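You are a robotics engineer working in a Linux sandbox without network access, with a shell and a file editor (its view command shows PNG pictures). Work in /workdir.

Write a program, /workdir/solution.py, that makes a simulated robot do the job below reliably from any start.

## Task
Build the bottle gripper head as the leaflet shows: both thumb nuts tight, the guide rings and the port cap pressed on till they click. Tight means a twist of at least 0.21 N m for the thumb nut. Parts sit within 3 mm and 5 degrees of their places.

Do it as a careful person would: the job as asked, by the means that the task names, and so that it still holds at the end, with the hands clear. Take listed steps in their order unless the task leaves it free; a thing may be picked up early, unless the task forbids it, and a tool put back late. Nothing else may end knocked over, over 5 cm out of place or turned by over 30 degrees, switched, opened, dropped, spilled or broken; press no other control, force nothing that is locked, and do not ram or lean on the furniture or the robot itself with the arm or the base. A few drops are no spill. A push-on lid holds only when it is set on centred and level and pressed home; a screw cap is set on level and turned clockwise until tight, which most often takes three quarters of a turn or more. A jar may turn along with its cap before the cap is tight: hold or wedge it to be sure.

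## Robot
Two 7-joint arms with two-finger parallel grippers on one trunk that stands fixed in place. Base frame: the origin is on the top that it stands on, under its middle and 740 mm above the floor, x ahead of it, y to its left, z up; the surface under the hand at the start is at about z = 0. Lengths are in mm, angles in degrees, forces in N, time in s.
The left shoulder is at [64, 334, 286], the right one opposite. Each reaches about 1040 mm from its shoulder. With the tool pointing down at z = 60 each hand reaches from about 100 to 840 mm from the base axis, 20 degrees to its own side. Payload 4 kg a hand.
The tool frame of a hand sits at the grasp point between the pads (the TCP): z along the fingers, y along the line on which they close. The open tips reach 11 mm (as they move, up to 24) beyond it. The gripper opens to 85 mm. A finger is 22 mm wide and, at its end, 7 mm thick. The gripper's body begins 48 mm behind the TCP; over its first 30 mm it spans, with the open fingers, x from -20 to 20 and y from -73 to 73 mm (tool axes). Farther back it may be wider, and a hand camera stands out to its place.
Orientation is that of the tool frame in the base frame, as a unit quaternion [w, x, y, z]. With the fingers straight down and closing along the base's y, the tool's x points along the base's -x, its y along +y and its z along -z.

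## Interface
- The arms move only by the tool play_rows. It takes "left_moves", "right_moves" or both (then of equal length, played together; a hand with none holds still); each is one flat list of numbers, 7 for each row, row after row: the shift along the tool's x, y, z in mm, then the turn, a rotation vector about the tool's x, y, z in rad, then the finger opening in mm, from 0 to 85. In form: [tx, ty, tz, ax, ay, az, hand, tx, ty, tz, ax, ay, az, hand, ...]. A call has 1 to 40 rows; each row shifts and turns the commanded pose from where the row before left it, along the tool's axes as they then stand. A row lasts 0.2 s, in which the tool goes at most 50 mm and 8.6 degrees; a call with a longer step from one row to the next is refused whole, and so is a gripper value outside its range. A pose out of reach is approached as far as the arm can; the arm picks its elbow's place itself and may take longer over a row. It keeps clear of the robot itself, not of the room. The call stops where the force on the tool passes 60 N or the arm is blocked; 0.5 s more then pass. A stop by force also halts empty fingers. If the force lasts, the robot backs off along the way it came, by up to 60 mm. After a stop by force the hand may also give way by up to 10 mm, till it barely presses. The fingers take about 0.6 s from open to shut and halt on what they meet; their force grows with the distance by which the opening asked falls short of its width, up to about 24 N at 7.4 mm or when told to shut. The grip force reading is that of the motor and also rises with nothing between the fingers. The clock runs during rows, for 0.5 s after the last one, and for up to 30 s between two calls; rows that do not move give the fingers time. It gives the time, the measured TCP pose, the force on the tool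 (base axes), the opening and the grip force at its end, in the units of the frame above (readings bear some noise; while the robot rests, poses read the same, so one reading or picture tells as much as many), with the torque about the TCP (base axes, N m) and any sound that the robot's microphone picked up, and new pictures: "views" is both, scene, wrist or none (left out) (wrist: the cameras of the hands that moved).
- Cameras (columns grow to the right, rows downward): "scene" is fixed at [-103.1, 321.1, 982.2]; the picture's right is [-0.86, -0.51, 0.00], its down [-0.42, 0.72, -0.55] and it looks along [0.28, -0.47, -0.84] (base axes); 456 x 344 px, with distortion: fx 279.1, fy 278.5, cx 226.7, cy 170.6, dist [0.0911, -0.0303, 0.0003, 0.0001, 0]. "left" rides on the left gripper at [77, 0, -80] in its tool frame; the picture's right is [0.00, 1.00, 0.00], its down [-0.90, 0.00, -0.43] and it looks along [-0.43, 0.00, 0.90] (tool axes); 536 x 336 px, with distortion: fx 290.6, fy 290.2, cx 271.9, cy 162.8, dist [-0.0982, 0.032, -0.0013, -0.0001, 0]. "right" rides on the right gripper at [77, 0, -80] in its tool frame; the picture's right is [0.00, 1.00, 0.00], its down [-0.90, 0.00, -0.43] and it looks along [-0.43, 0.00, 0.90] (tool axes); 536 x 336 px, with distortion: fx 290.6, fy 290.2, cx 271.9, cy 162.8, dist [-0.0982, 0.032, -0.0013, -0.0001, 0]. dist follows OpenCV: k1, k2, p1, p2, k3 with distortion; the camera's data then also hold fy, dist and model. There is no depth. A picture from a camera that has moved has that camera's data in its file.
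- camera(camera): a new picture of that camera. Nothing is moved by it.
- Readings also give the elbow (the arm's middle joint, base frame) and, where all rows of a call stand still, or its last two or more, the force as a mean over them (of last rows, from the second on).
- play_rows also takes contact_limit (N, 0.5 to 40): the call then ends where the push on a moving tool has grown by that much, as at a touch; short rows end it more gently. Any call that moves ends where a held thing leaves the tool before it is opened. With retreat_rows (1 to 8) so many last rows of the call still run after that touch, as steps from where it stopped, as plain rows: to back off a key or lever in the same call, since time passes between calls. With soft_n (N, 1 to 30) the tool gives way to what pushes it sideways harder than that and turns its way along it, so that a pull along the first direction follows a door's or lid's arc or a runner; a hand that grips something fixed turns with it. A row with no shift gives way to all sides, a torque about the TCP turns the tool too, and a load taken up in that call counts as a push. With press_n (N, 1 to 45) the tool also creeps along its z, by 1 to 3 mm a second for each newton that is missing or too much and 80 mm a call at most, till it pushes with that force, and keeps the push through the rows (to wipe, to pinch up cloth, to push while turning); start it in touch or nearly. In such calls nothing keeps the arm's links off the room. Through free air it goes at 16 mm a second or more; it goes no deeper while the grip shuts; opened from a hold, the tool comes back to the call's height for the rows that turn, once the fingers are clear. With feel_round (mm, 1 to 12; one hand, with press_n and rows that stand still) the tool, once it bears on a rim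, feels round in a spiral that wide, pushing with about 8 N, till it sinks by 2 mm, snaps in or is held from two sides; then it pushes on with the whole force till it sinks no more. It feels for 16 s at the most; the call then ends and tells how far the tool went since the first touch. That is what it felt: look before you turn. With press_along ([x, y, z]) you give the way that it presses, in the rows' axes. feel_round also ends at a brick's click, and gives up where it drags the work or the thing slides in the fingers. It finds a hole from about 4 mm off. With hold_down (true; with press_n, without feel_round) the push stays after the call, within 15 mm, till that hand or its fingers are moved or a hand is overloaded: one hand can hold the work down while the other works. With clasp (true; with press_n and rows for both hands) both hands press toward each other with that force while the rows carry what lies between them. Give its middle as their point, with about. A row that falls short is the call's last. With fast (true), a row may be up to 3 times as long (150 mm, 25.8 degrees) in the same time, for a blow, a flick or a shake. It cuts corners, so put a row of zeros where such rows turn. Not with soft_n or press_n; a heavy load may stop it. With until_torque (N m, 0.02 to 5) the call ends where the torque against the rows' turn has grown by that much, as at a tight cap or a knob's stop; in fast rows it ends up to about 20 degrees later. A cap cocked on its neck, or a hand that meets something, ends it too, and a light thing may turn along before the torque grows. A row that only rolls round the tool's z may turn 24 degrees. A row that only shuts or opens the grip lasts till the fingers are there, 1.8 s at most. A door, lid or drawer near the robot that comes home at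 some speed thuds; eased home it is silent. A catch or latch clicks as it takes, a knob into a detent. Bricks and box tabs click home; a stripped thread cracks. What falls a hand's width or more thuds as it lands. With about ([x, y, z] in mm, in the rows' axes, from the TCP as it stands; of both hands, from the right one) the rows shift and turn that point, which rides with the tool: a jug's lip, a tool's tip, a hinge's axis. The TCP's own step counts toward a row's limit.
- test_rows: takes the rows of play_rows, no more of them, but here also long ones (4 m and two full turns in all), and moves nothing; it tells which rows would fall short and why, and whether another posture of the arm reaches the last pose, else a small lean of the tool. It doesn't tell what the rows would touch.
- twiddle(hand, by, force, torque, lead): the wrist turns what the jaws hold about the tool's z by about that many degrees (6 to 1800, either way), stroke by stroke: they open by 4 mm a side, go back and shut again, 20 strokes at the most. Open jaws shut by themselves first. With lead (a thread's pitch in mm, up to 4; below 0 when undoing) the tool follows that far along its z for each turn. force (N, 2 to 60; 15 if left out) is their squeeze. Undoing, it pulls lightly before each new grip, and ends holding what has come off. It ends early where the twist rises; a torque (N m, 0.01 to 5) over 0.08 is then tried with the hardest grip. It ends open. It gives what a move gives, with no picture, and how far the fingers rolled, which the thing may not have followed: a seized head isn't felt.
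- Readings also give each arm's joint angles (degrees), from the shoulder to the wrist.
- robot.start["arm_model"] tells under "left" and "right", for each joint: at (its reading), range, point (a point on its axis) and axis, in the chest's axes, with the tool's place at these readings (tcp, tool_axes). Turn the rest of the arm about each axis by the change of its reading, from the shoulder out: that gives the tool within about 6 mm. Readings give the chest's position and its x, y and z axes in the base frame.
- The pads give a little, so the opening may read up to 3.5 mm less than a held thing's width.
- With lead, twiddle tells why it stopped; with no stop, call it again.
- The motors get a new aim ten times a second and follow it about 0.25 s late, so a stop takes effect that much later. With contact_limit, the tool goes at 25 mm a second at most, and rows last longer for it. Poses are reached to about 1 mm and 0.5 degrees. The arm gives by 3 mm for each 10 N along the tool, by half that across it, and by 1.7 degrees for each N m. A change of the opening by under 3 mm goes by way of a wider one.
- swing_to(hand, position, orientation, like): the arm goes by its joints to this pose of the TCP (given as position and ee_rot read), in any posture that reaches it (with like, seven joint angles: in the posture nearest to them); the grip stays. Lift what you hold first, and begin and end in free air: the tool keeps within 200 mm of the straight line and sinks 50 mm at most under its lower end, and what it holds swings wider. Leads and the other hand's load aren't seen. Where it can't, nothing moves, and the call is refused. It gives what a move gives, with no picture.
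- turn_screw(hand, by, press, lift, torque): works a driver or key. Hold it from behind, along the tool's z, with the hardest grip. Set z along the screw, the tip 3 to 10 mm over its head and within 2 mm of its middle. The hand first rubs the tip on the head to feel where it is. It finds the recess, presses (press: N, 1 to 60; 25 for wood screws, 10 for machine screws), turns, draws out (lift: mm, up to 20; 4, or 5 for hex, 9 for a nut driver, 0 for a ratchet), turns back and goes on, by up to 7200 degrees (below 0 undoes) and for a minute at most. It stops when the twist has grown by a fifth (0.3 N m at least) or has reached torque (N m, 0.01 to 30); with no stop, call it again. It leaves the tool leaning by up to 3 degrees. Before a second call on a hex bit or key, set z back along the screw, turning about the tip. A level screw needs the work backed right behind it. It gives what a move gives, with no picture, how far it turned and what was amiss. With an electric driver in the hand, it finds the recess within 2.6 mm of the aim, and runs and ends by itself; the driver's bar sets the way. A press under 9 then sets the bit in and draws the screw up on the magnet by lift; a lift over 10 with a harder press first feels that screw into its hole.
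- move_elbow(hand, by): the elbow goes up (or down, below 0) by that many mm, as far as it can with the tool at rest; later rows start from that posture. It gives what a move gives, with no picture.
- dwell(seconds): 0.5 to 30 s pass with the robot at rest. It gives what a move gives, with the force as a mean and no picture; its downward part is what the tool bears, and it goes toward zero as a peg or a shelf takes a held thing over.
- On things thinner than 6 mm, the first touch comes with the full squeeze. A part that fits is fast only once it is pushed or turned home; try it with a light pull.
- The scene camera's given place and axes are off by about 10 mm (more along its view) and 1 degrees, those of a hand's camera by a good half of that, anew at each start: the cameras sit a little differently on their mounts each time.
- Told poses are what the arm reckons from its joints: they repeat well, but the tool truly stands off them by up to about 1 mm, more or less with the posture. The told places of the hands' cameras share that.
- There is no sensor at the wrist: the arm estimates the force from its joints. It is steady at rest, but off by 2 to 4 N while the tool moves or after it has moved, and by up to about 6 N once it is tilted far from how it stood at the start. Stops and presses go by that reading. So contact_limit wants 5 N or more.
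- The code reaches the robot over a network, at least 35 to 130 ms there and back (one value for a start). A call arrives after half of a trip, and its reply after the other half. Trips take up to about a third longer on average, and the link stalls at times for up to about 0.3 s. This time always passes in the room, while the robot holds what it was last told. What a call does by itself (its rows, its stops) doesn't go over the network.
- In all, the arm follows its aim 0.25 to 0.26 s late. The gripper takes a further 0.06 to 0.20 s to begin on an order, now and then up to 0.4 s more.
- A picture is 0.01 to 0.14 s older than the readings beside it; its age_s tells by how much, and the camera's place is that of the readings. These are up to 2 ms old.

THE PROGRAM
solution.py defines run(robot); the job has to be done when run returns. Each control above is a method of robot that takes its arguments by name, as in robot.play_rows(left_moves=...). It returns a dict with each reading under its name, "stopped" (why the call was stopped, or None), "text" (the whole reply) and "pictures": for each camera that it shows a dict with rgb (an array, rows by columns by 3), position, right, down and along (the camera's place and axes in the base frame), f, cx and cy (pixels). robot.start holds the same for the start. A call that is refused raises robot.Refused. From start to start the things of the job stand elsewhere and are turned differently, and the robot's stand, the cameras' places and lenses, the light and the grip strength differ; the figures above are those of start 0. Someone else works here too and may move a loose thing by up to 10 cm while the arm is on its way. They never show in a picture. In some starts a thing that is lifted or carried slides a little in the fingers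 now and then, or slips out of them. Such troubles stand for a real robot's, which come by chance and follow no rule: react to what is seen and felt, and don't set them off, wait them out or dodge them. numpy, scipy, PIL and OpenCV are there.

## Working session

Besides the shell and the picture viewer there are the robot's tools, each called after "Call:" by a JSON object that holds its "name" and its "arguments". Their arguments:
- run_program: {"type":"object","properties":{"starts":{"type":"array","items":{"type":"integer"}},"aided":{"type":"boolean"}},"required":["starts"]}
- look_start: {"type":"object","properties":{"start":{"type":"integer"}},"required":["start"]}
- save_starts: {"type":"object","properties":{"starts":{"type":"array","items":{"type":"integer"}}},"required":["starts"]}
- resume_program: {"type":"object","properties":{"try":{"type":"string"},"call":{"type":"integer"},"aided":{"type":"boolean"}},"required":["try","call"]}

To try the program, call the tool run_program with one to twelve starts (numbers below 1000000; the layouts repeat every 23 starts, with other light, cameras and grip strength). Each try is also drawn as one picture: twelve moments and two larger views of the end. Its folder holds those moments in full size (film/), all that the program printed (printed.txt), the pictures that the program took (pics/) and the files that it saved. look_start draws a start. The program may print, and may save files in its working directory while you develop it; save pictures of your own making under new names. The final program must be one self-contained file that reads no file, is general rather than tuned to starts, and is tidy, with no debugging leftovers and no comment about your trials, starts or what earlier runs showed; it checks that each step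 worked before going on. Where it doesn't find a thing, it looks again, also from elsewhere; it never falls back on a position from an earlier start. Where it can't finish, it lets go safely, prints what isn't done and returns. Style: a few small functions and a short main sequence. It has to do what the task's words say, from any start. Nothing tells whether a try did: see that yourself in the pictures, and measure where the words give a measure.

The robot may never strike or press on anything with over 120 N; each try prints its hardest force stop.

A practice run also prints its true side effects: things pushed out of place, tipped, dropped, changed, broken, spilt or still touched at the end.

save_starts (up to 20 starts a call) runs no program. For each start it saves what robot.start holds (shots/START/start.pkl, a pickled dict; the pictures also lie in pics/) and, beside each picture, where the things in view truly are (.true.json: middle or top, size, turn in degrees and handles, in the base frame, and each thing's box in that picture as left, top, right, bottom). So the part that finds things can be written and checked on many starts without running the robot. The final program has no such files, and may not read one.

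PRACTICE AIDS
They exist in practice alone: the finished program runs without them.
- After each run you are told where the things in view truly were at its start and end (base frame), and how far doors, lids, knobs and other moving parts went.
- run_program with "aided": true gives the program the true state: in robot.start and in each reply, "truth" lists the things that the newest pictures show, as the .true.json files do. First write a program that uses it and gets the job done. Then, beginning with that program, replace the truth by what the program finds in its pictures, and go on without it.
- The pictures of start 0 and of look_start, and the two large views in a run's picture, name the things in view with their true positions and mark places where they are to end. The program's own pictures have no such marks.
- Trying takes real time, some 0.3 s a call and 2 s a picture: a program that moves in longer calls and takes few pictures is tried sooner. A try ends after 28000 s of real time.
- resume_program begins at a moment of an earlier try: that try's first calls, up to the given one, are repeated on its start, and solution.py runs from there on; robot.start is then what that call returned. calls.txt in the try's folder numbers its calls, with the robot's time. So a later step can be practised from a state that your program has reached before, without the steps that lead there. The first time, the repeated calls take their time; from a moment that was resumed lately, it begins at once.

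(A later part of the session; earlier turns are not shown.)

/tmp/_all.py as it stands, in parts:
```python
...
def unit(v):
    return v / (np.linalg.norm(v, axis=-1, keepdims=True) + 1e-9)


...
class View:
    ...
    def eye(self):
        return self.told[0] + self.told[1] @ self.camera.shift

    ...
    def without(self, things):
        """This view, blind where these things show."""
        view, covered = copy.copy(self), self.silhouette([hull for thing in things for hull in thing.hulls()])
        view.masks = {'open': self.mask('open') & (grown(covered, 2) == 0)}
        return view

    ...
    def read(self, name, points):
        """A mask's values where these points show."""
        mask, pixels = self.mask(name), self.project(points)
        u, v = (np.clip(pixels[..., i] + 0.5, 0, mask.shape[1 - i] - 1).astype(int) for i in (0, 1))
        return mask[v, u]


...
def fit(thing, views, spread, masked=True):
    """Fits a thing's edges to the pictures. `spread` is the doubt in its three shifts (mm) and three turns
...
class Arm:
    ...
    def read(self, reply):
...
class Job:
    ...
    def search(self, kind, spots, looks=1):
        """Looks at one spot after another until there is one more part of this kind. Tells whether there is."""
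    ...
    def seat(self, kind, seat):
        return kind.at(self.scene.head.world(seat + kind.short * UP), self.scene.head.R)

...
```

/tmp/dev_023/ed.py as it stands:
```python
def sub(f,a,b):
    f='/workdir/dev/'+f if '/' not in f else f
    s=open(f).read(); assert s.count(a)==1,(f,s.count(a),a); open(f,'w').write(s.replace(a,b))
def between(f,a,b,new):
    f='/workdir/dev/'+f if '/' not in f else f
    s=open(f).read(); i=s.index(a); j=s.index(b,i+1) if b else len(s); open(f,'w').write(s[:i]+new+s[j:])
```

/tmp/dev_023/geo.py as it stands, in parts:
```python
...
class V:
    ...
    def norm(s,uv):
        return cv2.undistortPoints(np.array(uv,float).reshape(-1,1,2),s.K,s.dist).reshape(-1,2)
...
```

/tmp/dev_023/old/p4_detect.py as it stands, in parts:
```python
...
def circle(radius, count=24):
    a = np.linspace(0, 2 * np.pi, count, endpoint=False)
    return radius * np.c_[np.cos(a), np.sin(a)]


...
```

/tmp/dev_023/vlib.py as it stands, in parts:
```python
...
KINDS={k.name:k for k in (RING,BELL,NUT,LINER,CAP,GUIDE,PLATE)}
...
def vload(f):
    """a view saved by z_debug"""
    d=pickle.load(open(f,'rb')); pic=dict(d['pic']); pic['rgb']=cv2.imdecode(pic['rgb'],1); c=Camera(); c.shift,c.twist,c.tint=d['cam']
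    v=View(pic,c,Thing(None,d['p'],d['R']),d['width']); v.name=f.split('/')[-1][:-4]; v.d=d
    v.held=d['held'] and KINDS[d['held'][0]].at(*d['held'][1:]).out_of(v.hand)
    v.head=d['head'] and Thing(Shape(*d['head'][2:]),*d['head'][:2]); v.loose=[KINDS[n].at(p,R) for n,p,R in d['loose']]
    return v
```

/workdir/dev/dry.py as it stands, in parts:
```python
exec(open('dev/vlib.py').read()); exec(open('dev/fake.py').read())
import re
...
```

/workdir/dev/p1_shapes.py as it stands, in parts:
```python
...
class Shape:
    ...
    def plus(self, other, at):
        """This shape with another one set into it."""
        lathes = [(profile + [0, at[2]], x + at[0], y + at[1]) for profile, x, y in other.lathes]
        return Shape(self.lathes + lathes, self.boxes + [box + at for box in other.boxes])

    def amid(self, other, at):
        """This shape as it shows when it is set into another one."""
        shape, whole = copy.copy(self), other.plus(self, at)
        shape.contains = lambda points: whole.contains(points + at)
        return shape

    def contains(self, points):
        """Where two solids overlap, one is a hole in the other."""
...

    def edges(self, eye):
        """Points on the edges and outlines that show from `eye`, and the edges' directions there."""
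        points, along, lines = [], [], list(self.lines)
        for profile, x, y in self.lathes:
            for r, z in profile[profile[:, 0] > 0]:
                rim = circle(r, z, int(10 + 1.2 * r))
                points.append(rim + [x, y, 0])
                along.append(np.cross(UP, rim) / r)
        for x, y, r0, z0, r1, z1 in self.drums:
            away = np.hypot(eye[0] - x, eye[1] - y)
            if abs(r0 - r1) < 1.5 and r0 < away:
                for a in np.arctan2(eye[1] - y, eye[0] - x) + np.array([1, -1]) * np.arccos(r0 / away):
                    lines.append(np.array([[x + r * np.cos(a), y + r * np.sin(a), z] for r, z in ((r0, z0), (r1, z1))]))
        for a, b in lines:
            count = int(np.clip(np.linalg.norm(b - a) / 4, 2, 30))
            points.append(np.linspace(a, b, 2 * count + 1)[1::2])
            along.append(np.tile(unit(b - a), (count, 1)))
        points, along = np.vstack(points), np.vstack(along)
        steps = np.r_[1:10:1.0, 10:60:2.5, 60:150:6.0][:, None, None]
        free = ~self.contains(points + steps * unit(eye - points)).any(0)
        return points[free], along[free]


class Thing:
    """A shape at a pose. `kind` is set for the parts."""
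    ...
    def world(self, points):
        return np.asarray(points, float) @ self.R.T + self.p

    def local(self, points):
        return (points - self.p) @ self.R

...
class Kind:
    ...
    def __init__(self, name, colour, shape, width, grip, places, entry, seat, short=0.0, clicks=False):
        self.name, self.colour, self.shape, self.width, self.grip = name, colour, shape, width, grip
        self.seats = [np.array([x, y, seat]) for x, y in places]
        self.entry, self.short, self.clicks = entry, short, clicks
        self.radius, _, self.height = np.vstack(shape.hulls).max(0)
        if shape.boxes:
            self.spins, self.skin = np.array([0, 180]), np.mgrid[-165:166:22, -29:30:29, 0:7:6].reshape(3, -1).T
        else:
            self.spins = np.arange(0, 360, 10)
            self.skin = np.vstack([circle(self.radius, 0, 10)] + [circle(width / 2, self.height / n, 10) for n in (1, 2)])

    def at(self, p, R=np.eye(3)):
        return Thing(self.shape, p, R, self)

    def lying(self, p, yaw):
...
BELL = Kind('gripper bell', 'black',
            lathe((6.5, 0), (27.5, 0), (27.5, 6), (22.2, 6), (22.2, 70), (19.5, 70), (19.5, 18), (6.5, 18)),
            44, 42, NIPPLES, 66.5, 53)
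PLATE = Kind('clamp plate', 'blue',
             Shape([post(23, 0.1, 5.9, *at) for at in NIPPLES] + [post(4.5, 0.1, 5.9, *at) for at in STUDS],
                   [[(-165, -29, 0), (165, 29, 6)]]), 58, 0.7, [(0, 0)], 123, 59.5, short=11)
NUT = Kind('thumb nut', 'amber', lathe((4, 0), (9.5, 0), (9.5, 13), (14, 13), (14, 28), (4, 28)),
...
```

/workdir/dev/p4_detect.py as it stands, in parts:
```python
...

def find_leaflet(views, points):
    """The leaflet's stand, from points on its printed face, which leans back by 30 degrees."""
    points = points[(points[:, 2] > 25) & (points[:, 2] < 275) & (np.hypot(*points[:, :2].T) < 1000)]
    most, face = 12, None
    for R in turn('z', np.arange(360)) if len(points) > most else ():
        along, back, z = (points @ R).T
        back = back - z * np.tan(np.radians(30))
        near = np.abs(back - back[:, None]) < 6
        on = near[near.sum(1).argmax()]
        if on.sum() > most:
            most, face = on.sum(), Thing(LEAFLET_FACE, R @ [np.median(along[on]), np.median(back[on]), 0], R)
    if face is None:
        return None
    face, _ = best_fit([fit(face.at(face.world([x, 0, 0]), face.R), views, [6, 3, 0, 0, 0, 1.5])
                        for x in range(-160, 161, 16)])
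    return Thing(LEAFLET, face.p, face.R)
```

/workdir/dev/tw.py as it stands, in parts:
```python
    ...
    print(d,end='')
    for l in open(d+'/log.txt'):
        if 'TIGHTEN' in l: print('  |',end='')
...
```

```bash
cd /workdir && cat > /tmp/e.py <<'EOF'
exec(open('/workdir/dev/ed.py').read())
# --- shapes
between('p1_shapes.py', "        if shape.boxes:\n            self.spins", "    def at(self, p, R=np.eye(3)):\n        return Thing(self.shape, p, R, self)", """        if shape.boxes:
            self.spins, self.skin = np.array([0, 180]), np.mgrid[-165:166:22, -29:30:29, 0:7:6].reshape(3, -1).T
            self.top = np.array([(x, y, 6) for x in (-125, -50, -33, 33, 50, 125) for y in (-20, 0, 20)])
        else:
            self.spins = np.arange(0, 360, 10)
            self.skin = np.vstack([circle(self.radius, 0, 10)] + [circle(width / 2, self.height / n, 10) for n in (1, 2)])
            self.top = np.vstack([circle(share * width, self.height) for share in (0.3, 0.375, 0.45)])

""")
sub('p1_shapes.py', "58, 0.7, [(0, 0)], 123, 59.5, short=11)", "58, -6, [(0, 0)], 123, 59.5, short=18)")
# --- detection
sub('p4_detect.py', "def find_leaflet(", '''def presence(view, head, kind, seat):
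    """How well a view shows a part over its seat, at any height: the sum of the shares of its edges and of its colour."""
    marks, tilt = [0.0], 2 * (kind is PLATE)
    for z in np.arange(seat[2], kind.entry + 1, 12):
        at = np.array([*seat[:2], z])
        part, share = fit(Thing(kind.shape.amid(head.shape, at), head.world(at), head.R), [view], [0.7, 0.7, 4, 2 * tilt, tilt, 0])
        free = part.shape.visible(kind.top, part.local(view.eye)) & view.read('open', part.world(kind.top))
        if free.mean() > 0.4:
            marks.append(share + view.read(kind.colour, part.world(kind.top[free])).mean())
    return max(marks)


def find_leaflet(''')
sub('p1_shapes.py', """        steps = np.r_[1:10:1.0, 10:60:2.5, 60:150:6.0][:, None, None]
        free = ~self.contains(points + steps * unit(eye - points)).any(0)
        return points[free], along[free]
""", """        free = self.visible(points, eye)
        return points[free], along[free]
""")
sub('p1_shapes.py', "    def edges(self, eye):", """    def visible(self, points, eye):
        steps = np.r_[1:10:1.0, 10:60:2.5, 60:150:6.0][:, None, None]
        return ~self.contains(points + steps * unit(eye - points)).any(0)

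    def edges(self, eye):""")
EOF
python3 /tmp/e.py
cat > /tmp/a.py <<'EOF'
exec(open('dev/vlib.py').read())
import re,collections
res=collections.defaultdict(list)
for d in sorted(glob.glob('runs/029_start*')):
    cur=None
    for l in open(d+'/log.txt'):
        m=re.search(r'MOUNT \((\w+ \w+), \[(.*?)\]',l)
        if m: cur=KINDS[m[1]],np.array(m[2].split(),float)
        m=re.search(r'picture (v\d+) #\d+ (inspect|insert|search)',l)
        if m:
            v=vload(f'{d}/{m[1]}.pkl'); kind,seat=cur
            if m[2]=='inspect':
                res[kind.name,'pos'].append(presence(v,v.head,kind,seat))
                i=[np.allclose(s,seat) for s in kind.seats].index(True)
                for s in kind.seats[i+1:]: res[kind.name,'neg'].append(presence(v,v.head,kind,s))
                if kind is BELL and i==2: res[PLATE.name,'neg'].append(presence(v,Thing(v.head.shape.plus(BELL.shape,seat),v.head.p,v.head.R),PLATE,PLATE.seats[0]))
            elif np.linalg.norm(v.eye-v.head.world(seat))<380:
                hang=kind is PLATE and d.endswith('15') and int(m[1][1:])>44
                res[kind.name,'hang' if hang else 'neg'].append(presence(v.without([v.held]) if v.held else v,v.head,kind,seat))
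for k in sorted(res):
    a=np.array(res[k]); b=np.sort(a[a>0])
    print(k,len(a),'unseen',len(a)-len(b),b[::-1 if k[1]=='neg' else 1][:10])
EOF
time python3 /tmp/a.py
```

```text
('buffer ring', 'neg') 73 unseen 11 [0.38 0.36 0.35 0.34 0.31 0.3  0.29 0.29 0.29 0.27]
('buffer ring', 'pos') 36 unseen 0 [1.5  1.7  1.75 1.85 1.86 1.87 1.88 1.88 1.88 1.89]
('clamp plate', 'hang') 46 unseen 3 [0.53 1.13 1.38 1.4  1.41 1.43 1.44 1.46 1.51 1.51]
('clamp plate', 'neg') 25 unseen 4 [0.77 0.6  0.57 0.51 0.51 0.49 0.48 0.45 0.42 0.41]
('clamp plate', 'pos') 10 unseen 0 [0.99 1.03 1.07 1.09 1.13 1.16 1.18 1.26 1.3  1.87]
('gripper bell', 'neg') 85 unseen 57 [0.77 0.48 0.35 0.31 0.3  0.28 0.28 0.23 0.21 0.21]
('gripper bell', 'pos') 35 unseen 0 [1.47 1.53 1.54 1.54 1.58 1.59 1.59 1.59 1.59 1.6 ]
('guide ring', 'neg') 64 unseen 10 [0.45 0.45 0.44 0.44 0.42 0.42 0.42 0.41 0.4  0.39]
('guide ring', 'pos') 23 unseen 0 [0.88 0.99 1.03 1.08 1.1  1.11 1.19 1.21 1.25 1.28]
('port cap', 'neg') 7 unseen 2 [0.27 0.18 0.11 0.1  0.07]
('port cap', 'pos') 7 unseen 2 [0.14 1.06 1.53 1.71 1.72]
('rubber liner', 'neg') 51 unseen 5 [0.68 0.59 0.56 0.5  0.5  0.48 0.47 0.47 0.46 0.43]
('rubber liner', 'pos') 24 unseen 0 [1.26 1.26 1.27 1.27 1.28 1.29 1.3  1.32 1.32 1.33]
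('thumb nut', 'neg') 58 unseen 20 [0.26 0.25 0.23 0.21 0.21 0.2  0.19 0.18 0.18 0.17]
('thumb nut', 'pos') 36 unseen 0 [1.4  1.46 1.51 1.51 1.58 1.59 1.6  1.61 1.67 1.67]
real	1m9.258s
user	1m47.496s
sys	0m0.303s
```

```bash
cd /workdir; wc -l dev/p*.py; cat dev/build.sh; cat dev/p0_head.py dev/p1_shapes.py
```

```text
   52 dev/p0_head.py
  176 dev/p1_shapes.py
  152 dev/p2_vision.py
   59 dev/p3_find.py
  129 dev/p4_detect.py
  135 dev/p5_arm.py
   86 dev/p6_scene.py
  453 dev/p7_job.py
   47 dev/plib.py
   16 dev/probe1.py
   30 dev/probe2.py
   18 dev/probe3.py
 1353 total
#!/bin/bash
# dev/build.sh [final] [extra files]
cd /workdir
if [ "$1" = final ]; then cat dev/p[0-9]_*.py > solution.py; else cat dev/p[0-9]_*.py dev/z_debug.py "$@" > solution.py; fi
python3 -m py_compile solution.py && wc -l solution.py
"""Builds the bottle gripper head: buffer rings, bells, clamp plate, thumb nuts, liners, guide rings, port cap.

The hand cameras survey the table. Each part is then looked at from close by, gripped, and put on the manifold,
which is measured again before every fitting. Lengths are in mm and angles in degrees.
"""
import contextlib
import copy
import itertools

import cv2
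import numpy as np
from scipy.optimize import least_squares
from scipy.spatial.transform import Rotation

UP = np.array([0.0, 0.0, 1.0])
RANDOM = np.random.default_rng(0)


class Trouble(Exception):
    """A step did not go as it should, and may be tried again. `lost` is a part that went missing, as last known."""

    def __init__(self, text, lost=None):
        super().__init__(text)
        self.lost = lost


class DeadEnd(Exception):
    """The job cannot go on."""


def unit(v):
    return v / (np.linalg.norm(v, axis=-1, keepdims=True) + 1e-9)


def turn(axes, *angles):
    """Rotation matrices for (arrays of) angles about the named axes."""
    angles = np.stack(np.broadcast_arrays(*angles), -1)
    matrices = Rotation.from_euler(axes, angles.reshape(-1, len(axes)), degrees=True).as_matrix()
    return matrices.reshape(*angles.shape[:-1], 3, 3)


def angle_between(R, Q):
    return np.degrees(Rotation.from_matrix(np.swapaxes(R, -1, -2) @ Q).magnitude())


def wrap(angle):
    return (angle + 180.0) % 360.0 - 180.0


def circle(radius, z=0.0, count=24):
    a = np.linspace(0, 2 * np.pi, count, endpoint=False)
    return np.c_[radius * np.cos(a), radius * np.sin(a), np.full(count, z)]


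# ---------------------------------------------------------------- shapes

class Shape:
    """Solids of revolution about z (profile, x, y), boxes (low, high) and edge lines, in a thing's own frame."""

    def __init__(self, lathes=(), boxes=(), lines=()):
        self.lathes = [(np.array(profile, float), x, y) for profile, x, y in lathes]
        self.boxes = [np.array(box, float) for box in boxes]
        self.drums = [(x, y, r0, z0, r1, z1) for profile, x, y in self.lathes
                      for (r0, z0), (r1, z1) in zip(profile, profile[1:]) if z1 > z0]
        self.hulls = [np.array(list(itertools.product(*box.T))) for box in self.boxes]
        self.lines = [np.array(line, float) for line in lines]
        self.lines += [corners[[i, i + bit]] for corners in self.hulls
                       for i in range(8) for bit in (1, 2, 4) if not i & bit]
        self.hulls += [np.vstack([circle(r0, z0), circle(r1, z1)]) + [x, y, 0] for x, y, r0, z0, r1, z1 in self.drums]

    def plus(self, other, at):
        """This shape with another one set into it."""
        lathes = [(profile + [0, at[2]], x + at[0], y + at[1]) for profile, x, y in other.lathes]
        return Shape(self.lathes + lathes, self.boxes + [box + at for box in other.boxes])

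    def amid(self, other, at):
        """This shape as it shows when it is set into another one."""
        shape, whole = copy.copy(self), other.plus(self, at)
        shape.contains = lambda points: whole.contains(points + at)
        return shape

    def contains(self, points):
        """Where two solids overlap, one is a hole in the other."""
        inside = np.zeros(points.shape[:-1], bool)
        for low, high in self.boxes:
            inside ^= np.all((points > low + 0.1) & (points < high - 0.1), -1)
        for profile, x, y in self.lathes:
            r, z = np.hypot(points[..., 0] - x, points[..., 1] - y), points[..., 2]
            near = r < profile[:, 0].max()
            r, z = r[near], z[near]
            for (r0, z0), (r1, z1) in zip(profile, np.roll(profile, 1, 0)):
                if z0 != z1:
                    inside[near] ^= ((z0 > z) != (z1 > z)) & (r < r0 + (z - z0) * (r1 - r0) / (z1 - z0) - 0.15)
        return inside

    def distance(self, points):
        """Distance to the shape with its hollows filled; a lower bound from 80 mm on."""
        corners, points = np.vstack(self.hulls), np.moveaxis(points, -1, 0).copy()
        distance = np.max([np.maximum(c.min() - v, v - c.max()) for c, v in zip(corners.T, points)], 0)
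        near = x, y, z = points[:, distance < 80]
        gaps = [np.maximum(low[:, None] - near, near - high[:, None]) for low, high in self.boxes]
        gaps += [np.array([np.hypot(x - x0, y - y0) - max(r0, r1), np.maximum(z0 - z, z - z1)])
                 for x0, y0, r0, z0, r1, z1 in self.drums]
        distance[distance < 80] = np.min([np.linalg.norm(np.maximum(g, 0), axis=0) + np.minimum(g.max(0), 0) for g in gaps], 0)
        return distance

    def visible(self, points, eye):
        steps = np.r_[1:10:1.0, 10:60:2.5, 60:150:6.0][:, None, None]
        return ~self.contains(points + steps * unit(eye - points)).any(0)

    def edges(self, eye):
        """Points on the edges and outlines that show from `eye`, and the edges' directions there."""
        points, along, lines = [], [], list(self.lines)
        for profile, x, y in self.lathes:
            for r, z in profile[profile[:, 0] > 0]:
                rim = circle(r, z, int(10 + 1.2 * r))
                points.append(rim + [x, y, 0])
                along.append(np.cross(UP, rim) / r)
        for x, y, r0, z0, r1, z1 in self.drums:
            away = np.hypot(eye[0] - x, eye[1] - y)
            if abs(r0 - r1) < 1.5 and r0 < away:
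                for a in np.arctan2(eye[1] - y, eye[0] - x) + np.array([1, -1]) * np.arccos(r0 / away):
                    lines.append(np.array([[x + r * np.cos(a), y + r * np.sin(a), z] for r, z in ((r0, z0), (r1, z1))]))
        for a, b in lines:
            count = int(np.clip(np.linalg.norm(b - a) / 4, 2, 30))
            points.append(np.linspace(a, b, 2 * count + 1)[1::2])
            along.append(np.tile(unit(b - a), (count, 1)))
        points, along = np.vstack(points), np.vstack(along)
        free = self.visible(points, eye)
        return points[free], along[free]


class Thing:
    """A shape at a pose. `kind` is set for the parts."""

    def __init__(self, shape, p, R=np.eye(3), kind=None):
        self.shape, self.p, self.R, self.kind = shape, np.array(p, float), R, kind

    def world(self, points):
        return np.asarray(points, float) @ self.R.T + self.p

    def local(self, points):
        return (points - self.p) @ self.R

    def distance(self, points):
        return self.shape.distance(self.local(points))

    def stands(self):
        return self.R[2, 2] > 0.5

    def middle(self):
        return self.world([0, 0, self.kind.height / 2])

    def hulls(self):
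        return [self.world(hull) for hull in self.shape.hulls]

    def at(self, p, R):
        return Thing(self.shape, p, R, self.kind)

    def within(self, frame):
        return self.at(frame.local(self.p), frame.R.T @ self.R)

    def out_of(self, frame):
        return self.at(frame.world(self.p), frame.R @ self.R)


class Kind:
    """A sort of part. It is gripped across `width` with the finger tips `grip` above its foot. On the manifold it
    goes to `places`, meets its counterpart at the height `entry` and sits at `seat`; the fingers bring it to within
    `short` of that."""

    def __init__(self, name, colour, shape, width, grip, places, entry, seat, short=0.0, clicks=False):
        self.name, self.colour, self.shape, self.width, self.grip = name, colour, shape, width, grip
        self.seats = [np.array([x, y, seat]) for x, y in places]
        self.entry, self.short, self.clicks = entry, short, clicks
        self.radius, _, self.height = np.vstack(shape.hulls).max(0)
        if shape.boxes:
            self.spins, self.skin = np.array([0, 180]), np.mgrid[-165:166:22, -29:30:29, 0:7:6].reshape(3, -1).T
            self.top = np.array([(x, y, 6) for x in (-125, -50, -33, 33, 50, 125) for y in (-20, 0, 20)])
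        else:
            self.spins = np.arange(0, 360, 10)
            self.skin = np.vstack([circle(self.radius, 0, 10)] + [circle(width / 2, self.height / n, 10) for n in (1, 2)])
            self.top = np.vstack([circle(share * width, self.height) for share in (0.3, 0.375, 0.45)])

    def at(self, p, R=np.eye(3)):
        return Thing(self.shape, p, R, self)

    def lying(self, p, yaw):
        """A round part on its side over the spot p. A bell leans from its flange down to its rim."""
        foot = p + self.radius * UP - turn('z', yaw)[:, 0] * self.height / 2
        return self.at(foot, turn('ZY', yaw, 94 if self is BELL else 90))


def post(radius, low, high, x=0.0, y=0.0):
    return [(0, low), (radius, low), (radius, high), (0, high)], x, y


def lathe(*profile):
    return Shape([(profile, 0, 0)])


NIPPLES, STUDS, PORT = [(0, 0), (-82.5, 0), (82.5, 0)], [(-147, 0), (147, 0)], (0, -62)
RING = Kind('buffer ring', 'red', lathe((6.5, 0), (19.6, 0), (19.6, 8), (6.5, 8)), 39, 1.5, NIPPLES, 66.5, 45)
BELL = Kind('gripper bell', 'black',
            lathe((6.5, 0), (27.5, 0), (27.5, 6), (22.2, 6), (22.2, 70), (19.5, 70), (19.5, 18), (6.5, 18)),
            44, 42, NIPPLES, 66.5, 53)
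PLATE = Kind('clamp plate', 'blue',
             Shape([post(23, 0.1, 5.9, *at) for at in NIPPLES] + [post(4.5, 0.1, 5.9, *at) for at in STUDS],
                   [[(-165, -29, 0), (165, 29, 6)]]), 58, -6, [(0, 0)], 123, 59.5, short=18)
NUT = Kind('thumb nut', 'amber', lathe((4, 0), (9.5, 0), (9.5, 13), (14, 13), (14, 28), (4, 28)),
           28, 14, STUDS, 77.3, 65.5, short=8)
LINER = Kind('rubber liner', 'amber', lathe((15, 0), (18.2, 0), (18.2, 51), (15, 51)),
             37, 37, NIPPLES, 123, 71.5, short=18)
GUIDE = Kind('guide ring', 'white', lathe((22.3, 0), (27.2, 0), (27.2, 20), (23.3, 20), (15.7, 12), (15.7, 9), (22.3, 9)),
             54, 7, NIPPLES, 123, 115, clicks=True)
CAP = Kind('port cap', 'green', lathe((0, 0), (11, 0), (11, 24), (0, 24)), 22, 10, [PORT], 46, 34, clicks=True)
ROUND_KINDS = RING, BELL, NUT, LINER, GUIDE, CAP
TIPPY_KINDS = BELL, NUT, LINER, CAP

MANIFOLD = Shape(
    [post(6, 45, 66.5, *at) for at in NIPPLES] + [post(6, 34, 46, *PORT)]
    + [([(0, 45), (9, 45), (9, 59.5), (3.8, 59.5), (3.8, 77.3), (0, 77.3)], *at) for at in STUDS],
    [[(-166.8, -30, 21), (166.8, 30, 45)], [(-15.3, -77, 20), (15.3, -30, 34)]]
    + [[(x - 11.7, y, 0), (x + 11.7, y + 22, 4)] for x in (-125, 125) for y in (-54, 32)])
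LEAFLET_FACE = Shape(lines=[[(-210, 0, 1), (210, 0, 1)]] + [[(x, 0, 1), (x, 150, 260)] for x in (-210, 210)])
LEAFLET = Shape(boxes=[[(-212, 0.577 * z - 2, z), (212, 195, z + 18)] for z in range(0, 270, 18)])
CAMERA_MAST = Shape([post(50, 0, 60), post(30, 60, 80), post(20, 102, 118, -80)]
                    + [post(25, z, z + 45, 17 - z / 4) for z in range(100, 800, 45)], [[(-120, -30, 80), (70, 30, 102)]])
```

```bash
cd /workdir; cat dev/p5_arm.py dev/p6_scene.py
```

```text
# ---------------------------------------------------------------- the arms

UPPER_ARM, FOREARM, WRIST = 421.0, 314.0, 310.0
JOINT_LOW = np.array([-172, -122, -172, 14, -172, -114, -170])
JOINT_HIGH = np.array([172, 122, 172, 143.5, 172, 114, 170])


def facing(heading, pitch=0.0, roll=0.0):
    """Tool axes with the fingers down. The camera looks toward `heading`; the fingers lean that way by `pitch`."""
    return turn('ZYX', heading, -pitch, roll) * [-1, 1, -1]


def hand_spheres(width):
    """The hand at this opening, as spheres (x, y, z, radius) in the tool frame."""
    h, t = width / 2, tip_reach(width)
    half = [(x, h + 3.5, t - 3.5, 3.5) for x in (-7.5, 0, 7.5)]
    half += [(x, h + 7, t - z, 7.5) for x in (-5, 5) for z in (12, 23, 34)]
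    half += [(x, y, z, 10.5) for x in (-9.5, 9.5)
             for y, z in ((h + 6, t - 47), (h + 23, t - 52), (58, -58 - width / 3), (10, -59))]
    half += [(0, 30, -80, 24), (58, 22, -152, 33)]
    middle = [(-40, 0, -103, 27), (50, 0, -100, 22), (80, 0, -100, 26), (0, 0, -112, 42)]
    middle += [(0, 0, -z, 48) for z in (150, 200, 255, 310)]
    return np.array(half + [(x, -y, z, r) for x, y, z, r in half] + middle)


class Arm:
    """One arm. A `stance` is a tool pose around the shoulder: the wrist's azimuth and distance, the TCP's height,
    and the tool's heading (from that azimuth), pitch and roll. Moves between stances keep the joints in range."""

    def __init__(self, robot, side):
        self.robot, self.side, self.sign = robot, side, 1 if side == 'left' else -1
        self.shoulder = np.array([60.0, 330.0 * self.sign, 286.0])
        self.trunk = Thing(Shape([post(62, 0, 340, 60, 330 * self.sign), post(75, 0, 800, 60, -330 * self.sign)]), [0, 0, 0])
        self.camera, self.opening, self.width, self.held, self.clicked = Camera(), 85.0, 85.0, None, False
        self.read(robot.start)

    def read(self, reply):
        w, x, y, z = reply[self.side + '_ee_rot']
        self.hand = Thing(None, reply[self.side + '_position'], Rotation.from_quat([x, y, z, w]).as_matrix())
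        before, self.width = self.width, reply[self.side + '_grip_width']
        self.clicked |= 'snap' in reply.get('text', '')
        if self.held and self.width < before - 8:
            lost, self.held = self.held.out_of(self.hand), None
            raise Trouble(f'a {lost.kind.name} slipped out of the fingers', lost)

    def call(self, control, **arguments):
        try:
            self.read(control(**arguments))
        except self.robot.Refused as refusal:
            raise Trouble(f'a move was refused ({refusal})') from refusal

    def posture(self, p, R):
        """For tool poses: the joint angles with the elbow up, and points along the arm."""
        wrist = p - WRIST * R[:, :, 2]
        x, y, z = (wrist - self.shoulder).T
        cosine = (x * x + y * y + z * z - UPPER_ARM ** 2 - FOREARM ** 2) / (2 * UPPER_ARM * FOREARM)
        bend = np.arccos(np.clip(cosine, -1, 1))
        lean = np.arctan2(np.hypot(x, y), z) - np.arctan2(FOREARM * np.sin(bend), UPPER_ARM + FOREARM * np.cos(bend))
        azimuth, lean, bend = np.degrees([np.arctan2(y, x), lean, bend])
        a, b, c = Rotation.from_matrix(turn('YZ', -lean - bend, -azimuth) @ R).as_euler('ZYZ', degrees=True).T
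        flip = np.abs(a) > 90
        joints = np.c_[-azimuth, lean, 0 * lean, bend, wrap(a + 180 * flip), np.where(flip, -b, b), wrap(c + 180 * ~flip)]
        elbow = self.shoulder + UPPER_ARM * turn('ZY', azimuth, lean)[:, :, 2]
        links = [elbow + share * (end - elbow) for end in (wrist, self.shoulder) for share in (0.1, 0.4, 0.7)]
        return joints * [self.sign, 1, 1, 1, self.sign, 1, self.sign], np.stack(links, 1)

    def stance(self, p, R):
        x, y, _ = p - WRIST * R[:, 2] - self.shoulder
        heading, nose, roll = Rotation.from_matrix(R * [-1, 1, -1]).as_euler('ZYX', degrees=True)
        azimuth = np.degrees(np.arctan2(y, x))
        return np.array([azimuth, np.hypot(x, y), p[2], (heading - azimuth) % 360, -nose, roll])

    def pose(self, stances):
        azimuth, reach, z, heading, pitch, roll = np.transpose(stances)
        R = facing(azimuth + heading, pitch, roll)
        p = self.shoulder + turn('z', azimuth)[..., 0] * reach[..., None] + WRIST * R[..., 2]
        p[..., 2] = z
        return p, R

    def mirrored(self, azimuth, reach, z, heading, pitch):
        """This arm's version of a stance of the left arm."""
        return np.array([azimuth * self.sign, reach, z, heading * self.sign % 360, pitch, 0.0])

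    def course(self, stances):
        """The stances, one a row, that lead from the present pose through the given ones."""
        rows = [self.stance(self.hand.p, self.hand.R)]
        for stance in stances:
            p, R = self.pose(np.linspace(rows[-1], stance, 11))
            steps = max(np.linalg.norm(np.diff(p, axis=0), axis=1).max() / 44, angle_between(R[:-1], R[1:]).max() / 7.8)
            rows.extend(np.linspace(rows[-1], stance, int(np.ceil(10 * steps - 1e-3)) + 1)[1:])
        return np.array(rows)

    def play(self, places=(), axes=(), rest=0, start=None, **options):
        """Moves the tool through these poses, one a row, and then rests for some rows."""
        rows, (p, R) = [], start or (self.hand.p, self.hand.R)
        for q, Q in zip(places, axes):
            rows.append([*(q - p) @ R, *Rotation.from_matrix(R.T @ Q).as_rotvec(), self.opening])
            p, R = q, Q
        rows += rest * [[0, 0, 0, 0, 0, 0, self.opening]]
        self.call(self.robot.play_rows, **{self.side + '_moves': np.ravel(rows).tolist()}, **options)

    def line(self, p, R=None, step=40.0, **options):
        """Moves the tool straight to a pose. Returns how far from it the tool ended."""
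        start, turning = self.hand, Rotation.from_matrix(self.hand.R.T @ (self.hand.R if R is None else R))
        count = np.clip(np.ceil(max(np.linalg.norm(p - start.p) / step, np.degrees(turning.magnitude()) / 8)), 1, 40)
        shares = np.arange(1, count + 1)[:, None] / count
        self.play(start.p + shares * (p - start.p), start.R @ Rotation.from_rotvec(shares * turning.as_rotvec()).as_matrix(),
                  **options)
        return np.linalg.norm(p - self.hand.p)

    def follow(self, stances):
        """Moves through these stances. An arm that falls short has wound itself up, and is straightened out."""
        rows = self.course(stances)[1:]
        for first in range(0, len(rows), 40):
            p, R = self.pose(rows[first:first + 40])
            self.play(p, R)
            if np.linalg.norm(p[-1] - self.hand.p) > 3 and self.line(p[-1], R[-1]) > 5 or angle_between(R[-1], self.hand.R) > 3:
                self.line(self.hand.p + max(340 - self.hand.p[2], 0) * UP)
                self.swing(self.stance(self.hand.p, self.hand.R))
                raise Trouble(f'the {self.side} arm fell short of its way')

    def swing(self, stance):
        p, R = self.pose(stance)
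        x, y, z, w = Rotation.from_matrix(R).as_quat().tolist()
        like = self.posture(p[None], R[None])[0][0].tolist()
        self.call(self.robot.swing_to, hand=self.side, position=p.tolist(), orientation=[w, x, y, z], like=like)

    def set_fingers(self, opening):
        self.held, self.opening = None, float(opening)
        self.play(rest=3)

    def picture(self):
        return View(self.robot.camera(camera=self.side)['pictures'][self.side], self.camera, self.hand, self.width)


# ---------------------------------------------------------------- what is where, and what is safe

class Scene:
    """The manifold with what is fitted on it, the loose parts, the fixed things, and how high unknown things may
    stand on each patch of the table."""

    PATCHES = np.moveaxis(np.mgrid[-400:1100:10, -1100:1100:10, 0:1][..., 0], 0, -1).astype(float)

    def __init__(self):
        self.head, self.loose, self.fixed = None, [], [Thing(CAMERA_MAST, [0, 0, 0])]
        self.clutter = np.full(self.PATCHES.shape[:2], 80.0)
        self.fallen = []

    def carve(self, view):
        """Whatever lies in front of bare table is free."""
        for z in (0, 20, 40, 60):
            free = view.read('table', self.PATCHES + z * UP)
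            self.clutter[free] = np.minimum(self.clutter[free], z)

    def clutter_at(self, points):
        cells = np.round((points[..., :2] - self.PATCHES[0, 0, :2]) / 10).astype(int)
        return self.clutter[tuple(np.clip(cells[..., i], 0, self.clutter.shape[i] - 1) for i in (0, 1))]

    def stock(self, kind):
        return [part for part in self.loose if part.kind is kind]

    def note(self, views, count, **region):
        """Brings the loose round parts up to date with these views. Kinds that have fallen may lie on their side."""
        views = [view.without(self.fixed + [self.head]) for view in views]
        sorts = [(kind, False) for kind in ROUND_KINDS] + [(kind, True) for kind in TIPPY_KINDS if kind in self.fallen]
        hits = [hit for kind, lying in sorts for hit in find_parts(views, kind, count, lying, **region) if hit[1] > 0.55]
        hits += [(part, 0.7) for part in self.loose if part.kind is not PLATE and min(likeness(part, view) for view in views) >= 0]
        self.loose = self.stock(PLATE)
        for part, _ in sorted(hits, key=lambda hit: -hit[1]):
            if all(thing.distance(part.middle()[None]) > 0.4 * part.kind.radius * (thing.kind is not PLATE)
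                   for thing in self.loose + [self.head]):
                self.loose.append(part)
                self.clutter[part.distance(self.PATCHES + part.middle()[2] * UP) < 8] = 0

    def note_plate(self, views):
        plate, share = find_plate(views)
        if share > 0.4:
            self.loose = [part for part in self.loose if part.kind is not PLATE] + [plate]

    def risk(self, arm, p, R, opening, load=None, without=None, scale=4.0):
        """For tool poses: a measure of how near the arm and its load come to anything, and the joints to their
        ends. Infinite on contact."""
        hand = hand_spheres(opening)
        spheres = np.vstack([hand, np.pad(load.world(load.kind.skin), ((0, 0), (0, 1)))]) if load else hand
        centres, radii = p[:, None] + spheres[:, :3] @ np.swapaxes(R, 1, 2), spheres[:, 3]
        joints, links = arm.posture(p, R)
        near = [part for part in self.loose if part is not without
                and np.linalg.norm(p - part.p, axis=1).min() < part.kind.radius + 260]
        gaps = np.c_[np.min([thing.distance(centres) for thing in [self.head, arm.trunk, *self.fixed, *near]], 0) - radii,
                     np.min([thing.distance(links) for thing in self.fixed], 0) - 50]
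        lowest, slack = centres[..., 2] - radii, np.minimum(joints - JOINT_LOW, JOINT_HIGH - joints)
        risk = (np.exp(-np.maximum(gaps, 0) / scale).sum(1) + 2 * np.exp(-np.maximum(slack, 0) / 4).sum(1)
                + np.maximum(self.clutter_at(centres) - lowest, 0)[:, :len(hand)].sum(1) / 100
                + (joints[:, 4] / 70) ** 2 + (joints[:, 6] / 150) ** 6)
        return np.where((gaps.min(1) > 0.3) & (lowest.min(1) > 0.3) & (slack.min(1) > 0), risk, np.inf)

    def route(self, arm, p, R):
        """Stances that take the tool safely to a pose: up, around the shoulder, and down."""
        ends, least, best = np.array([arm.stance(arm.hand.p, arm.hand.R), arm.stance(p, R)]), np.inf, None
        for detour in (0, 1, 1, 2, 2):
            routes = []
            for lift, z, reach, upright in itertools.product((0, 185), (190, 250, 320, 400), (0, 240, 320, 430, 560), (0, 1)):
                raised, vias = ends.copy(), ends * [1, 1, 1, 1, 1 - upright, 1]
                raised[:, 2] = np.maximum(ends[:, 2], lift)
                vias[:, 1], vias[:, 2] = reach or ends[:, 1], np.maximum(ends[:, 2], z)
                routes.append([raised[0], *vias + detour * RANDOM.normal(0, [10, 20, 0, 25, 8, 0], (2, 6)), raised[1], ends[1]])
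            for stances in sorted(routes, key=lambda route: np.abs(np.diff([ends[0], *route], axis=0) / [6, 44, 44, 8, 8, 8]).max(1).sum()):
                rows = arm.course(stances)
                if len(rows) > least:
                    break
                places, axes = arm.pose(np.linspace(rows, np.vstack([rows[1:], ends[1]]), 4)[1:].reshape(-1, 6))
                risks = self.risk(arm, places, axes, arm.width, arm.held, scale=7)
                rising = (np.hypot(*(places - arm.hand.p)[:, :2].T) < 10) & (places[:, 2] >= arm.hand.p[2])
                cost = len(rows) + np.where(rising, np.minimum(risks, 100), risks).sum()
                if cost < least:
                    least, best = cost, stances
            if best:
                return best
        raise Trouble(f'the {arm.side} arm has no free way')
```

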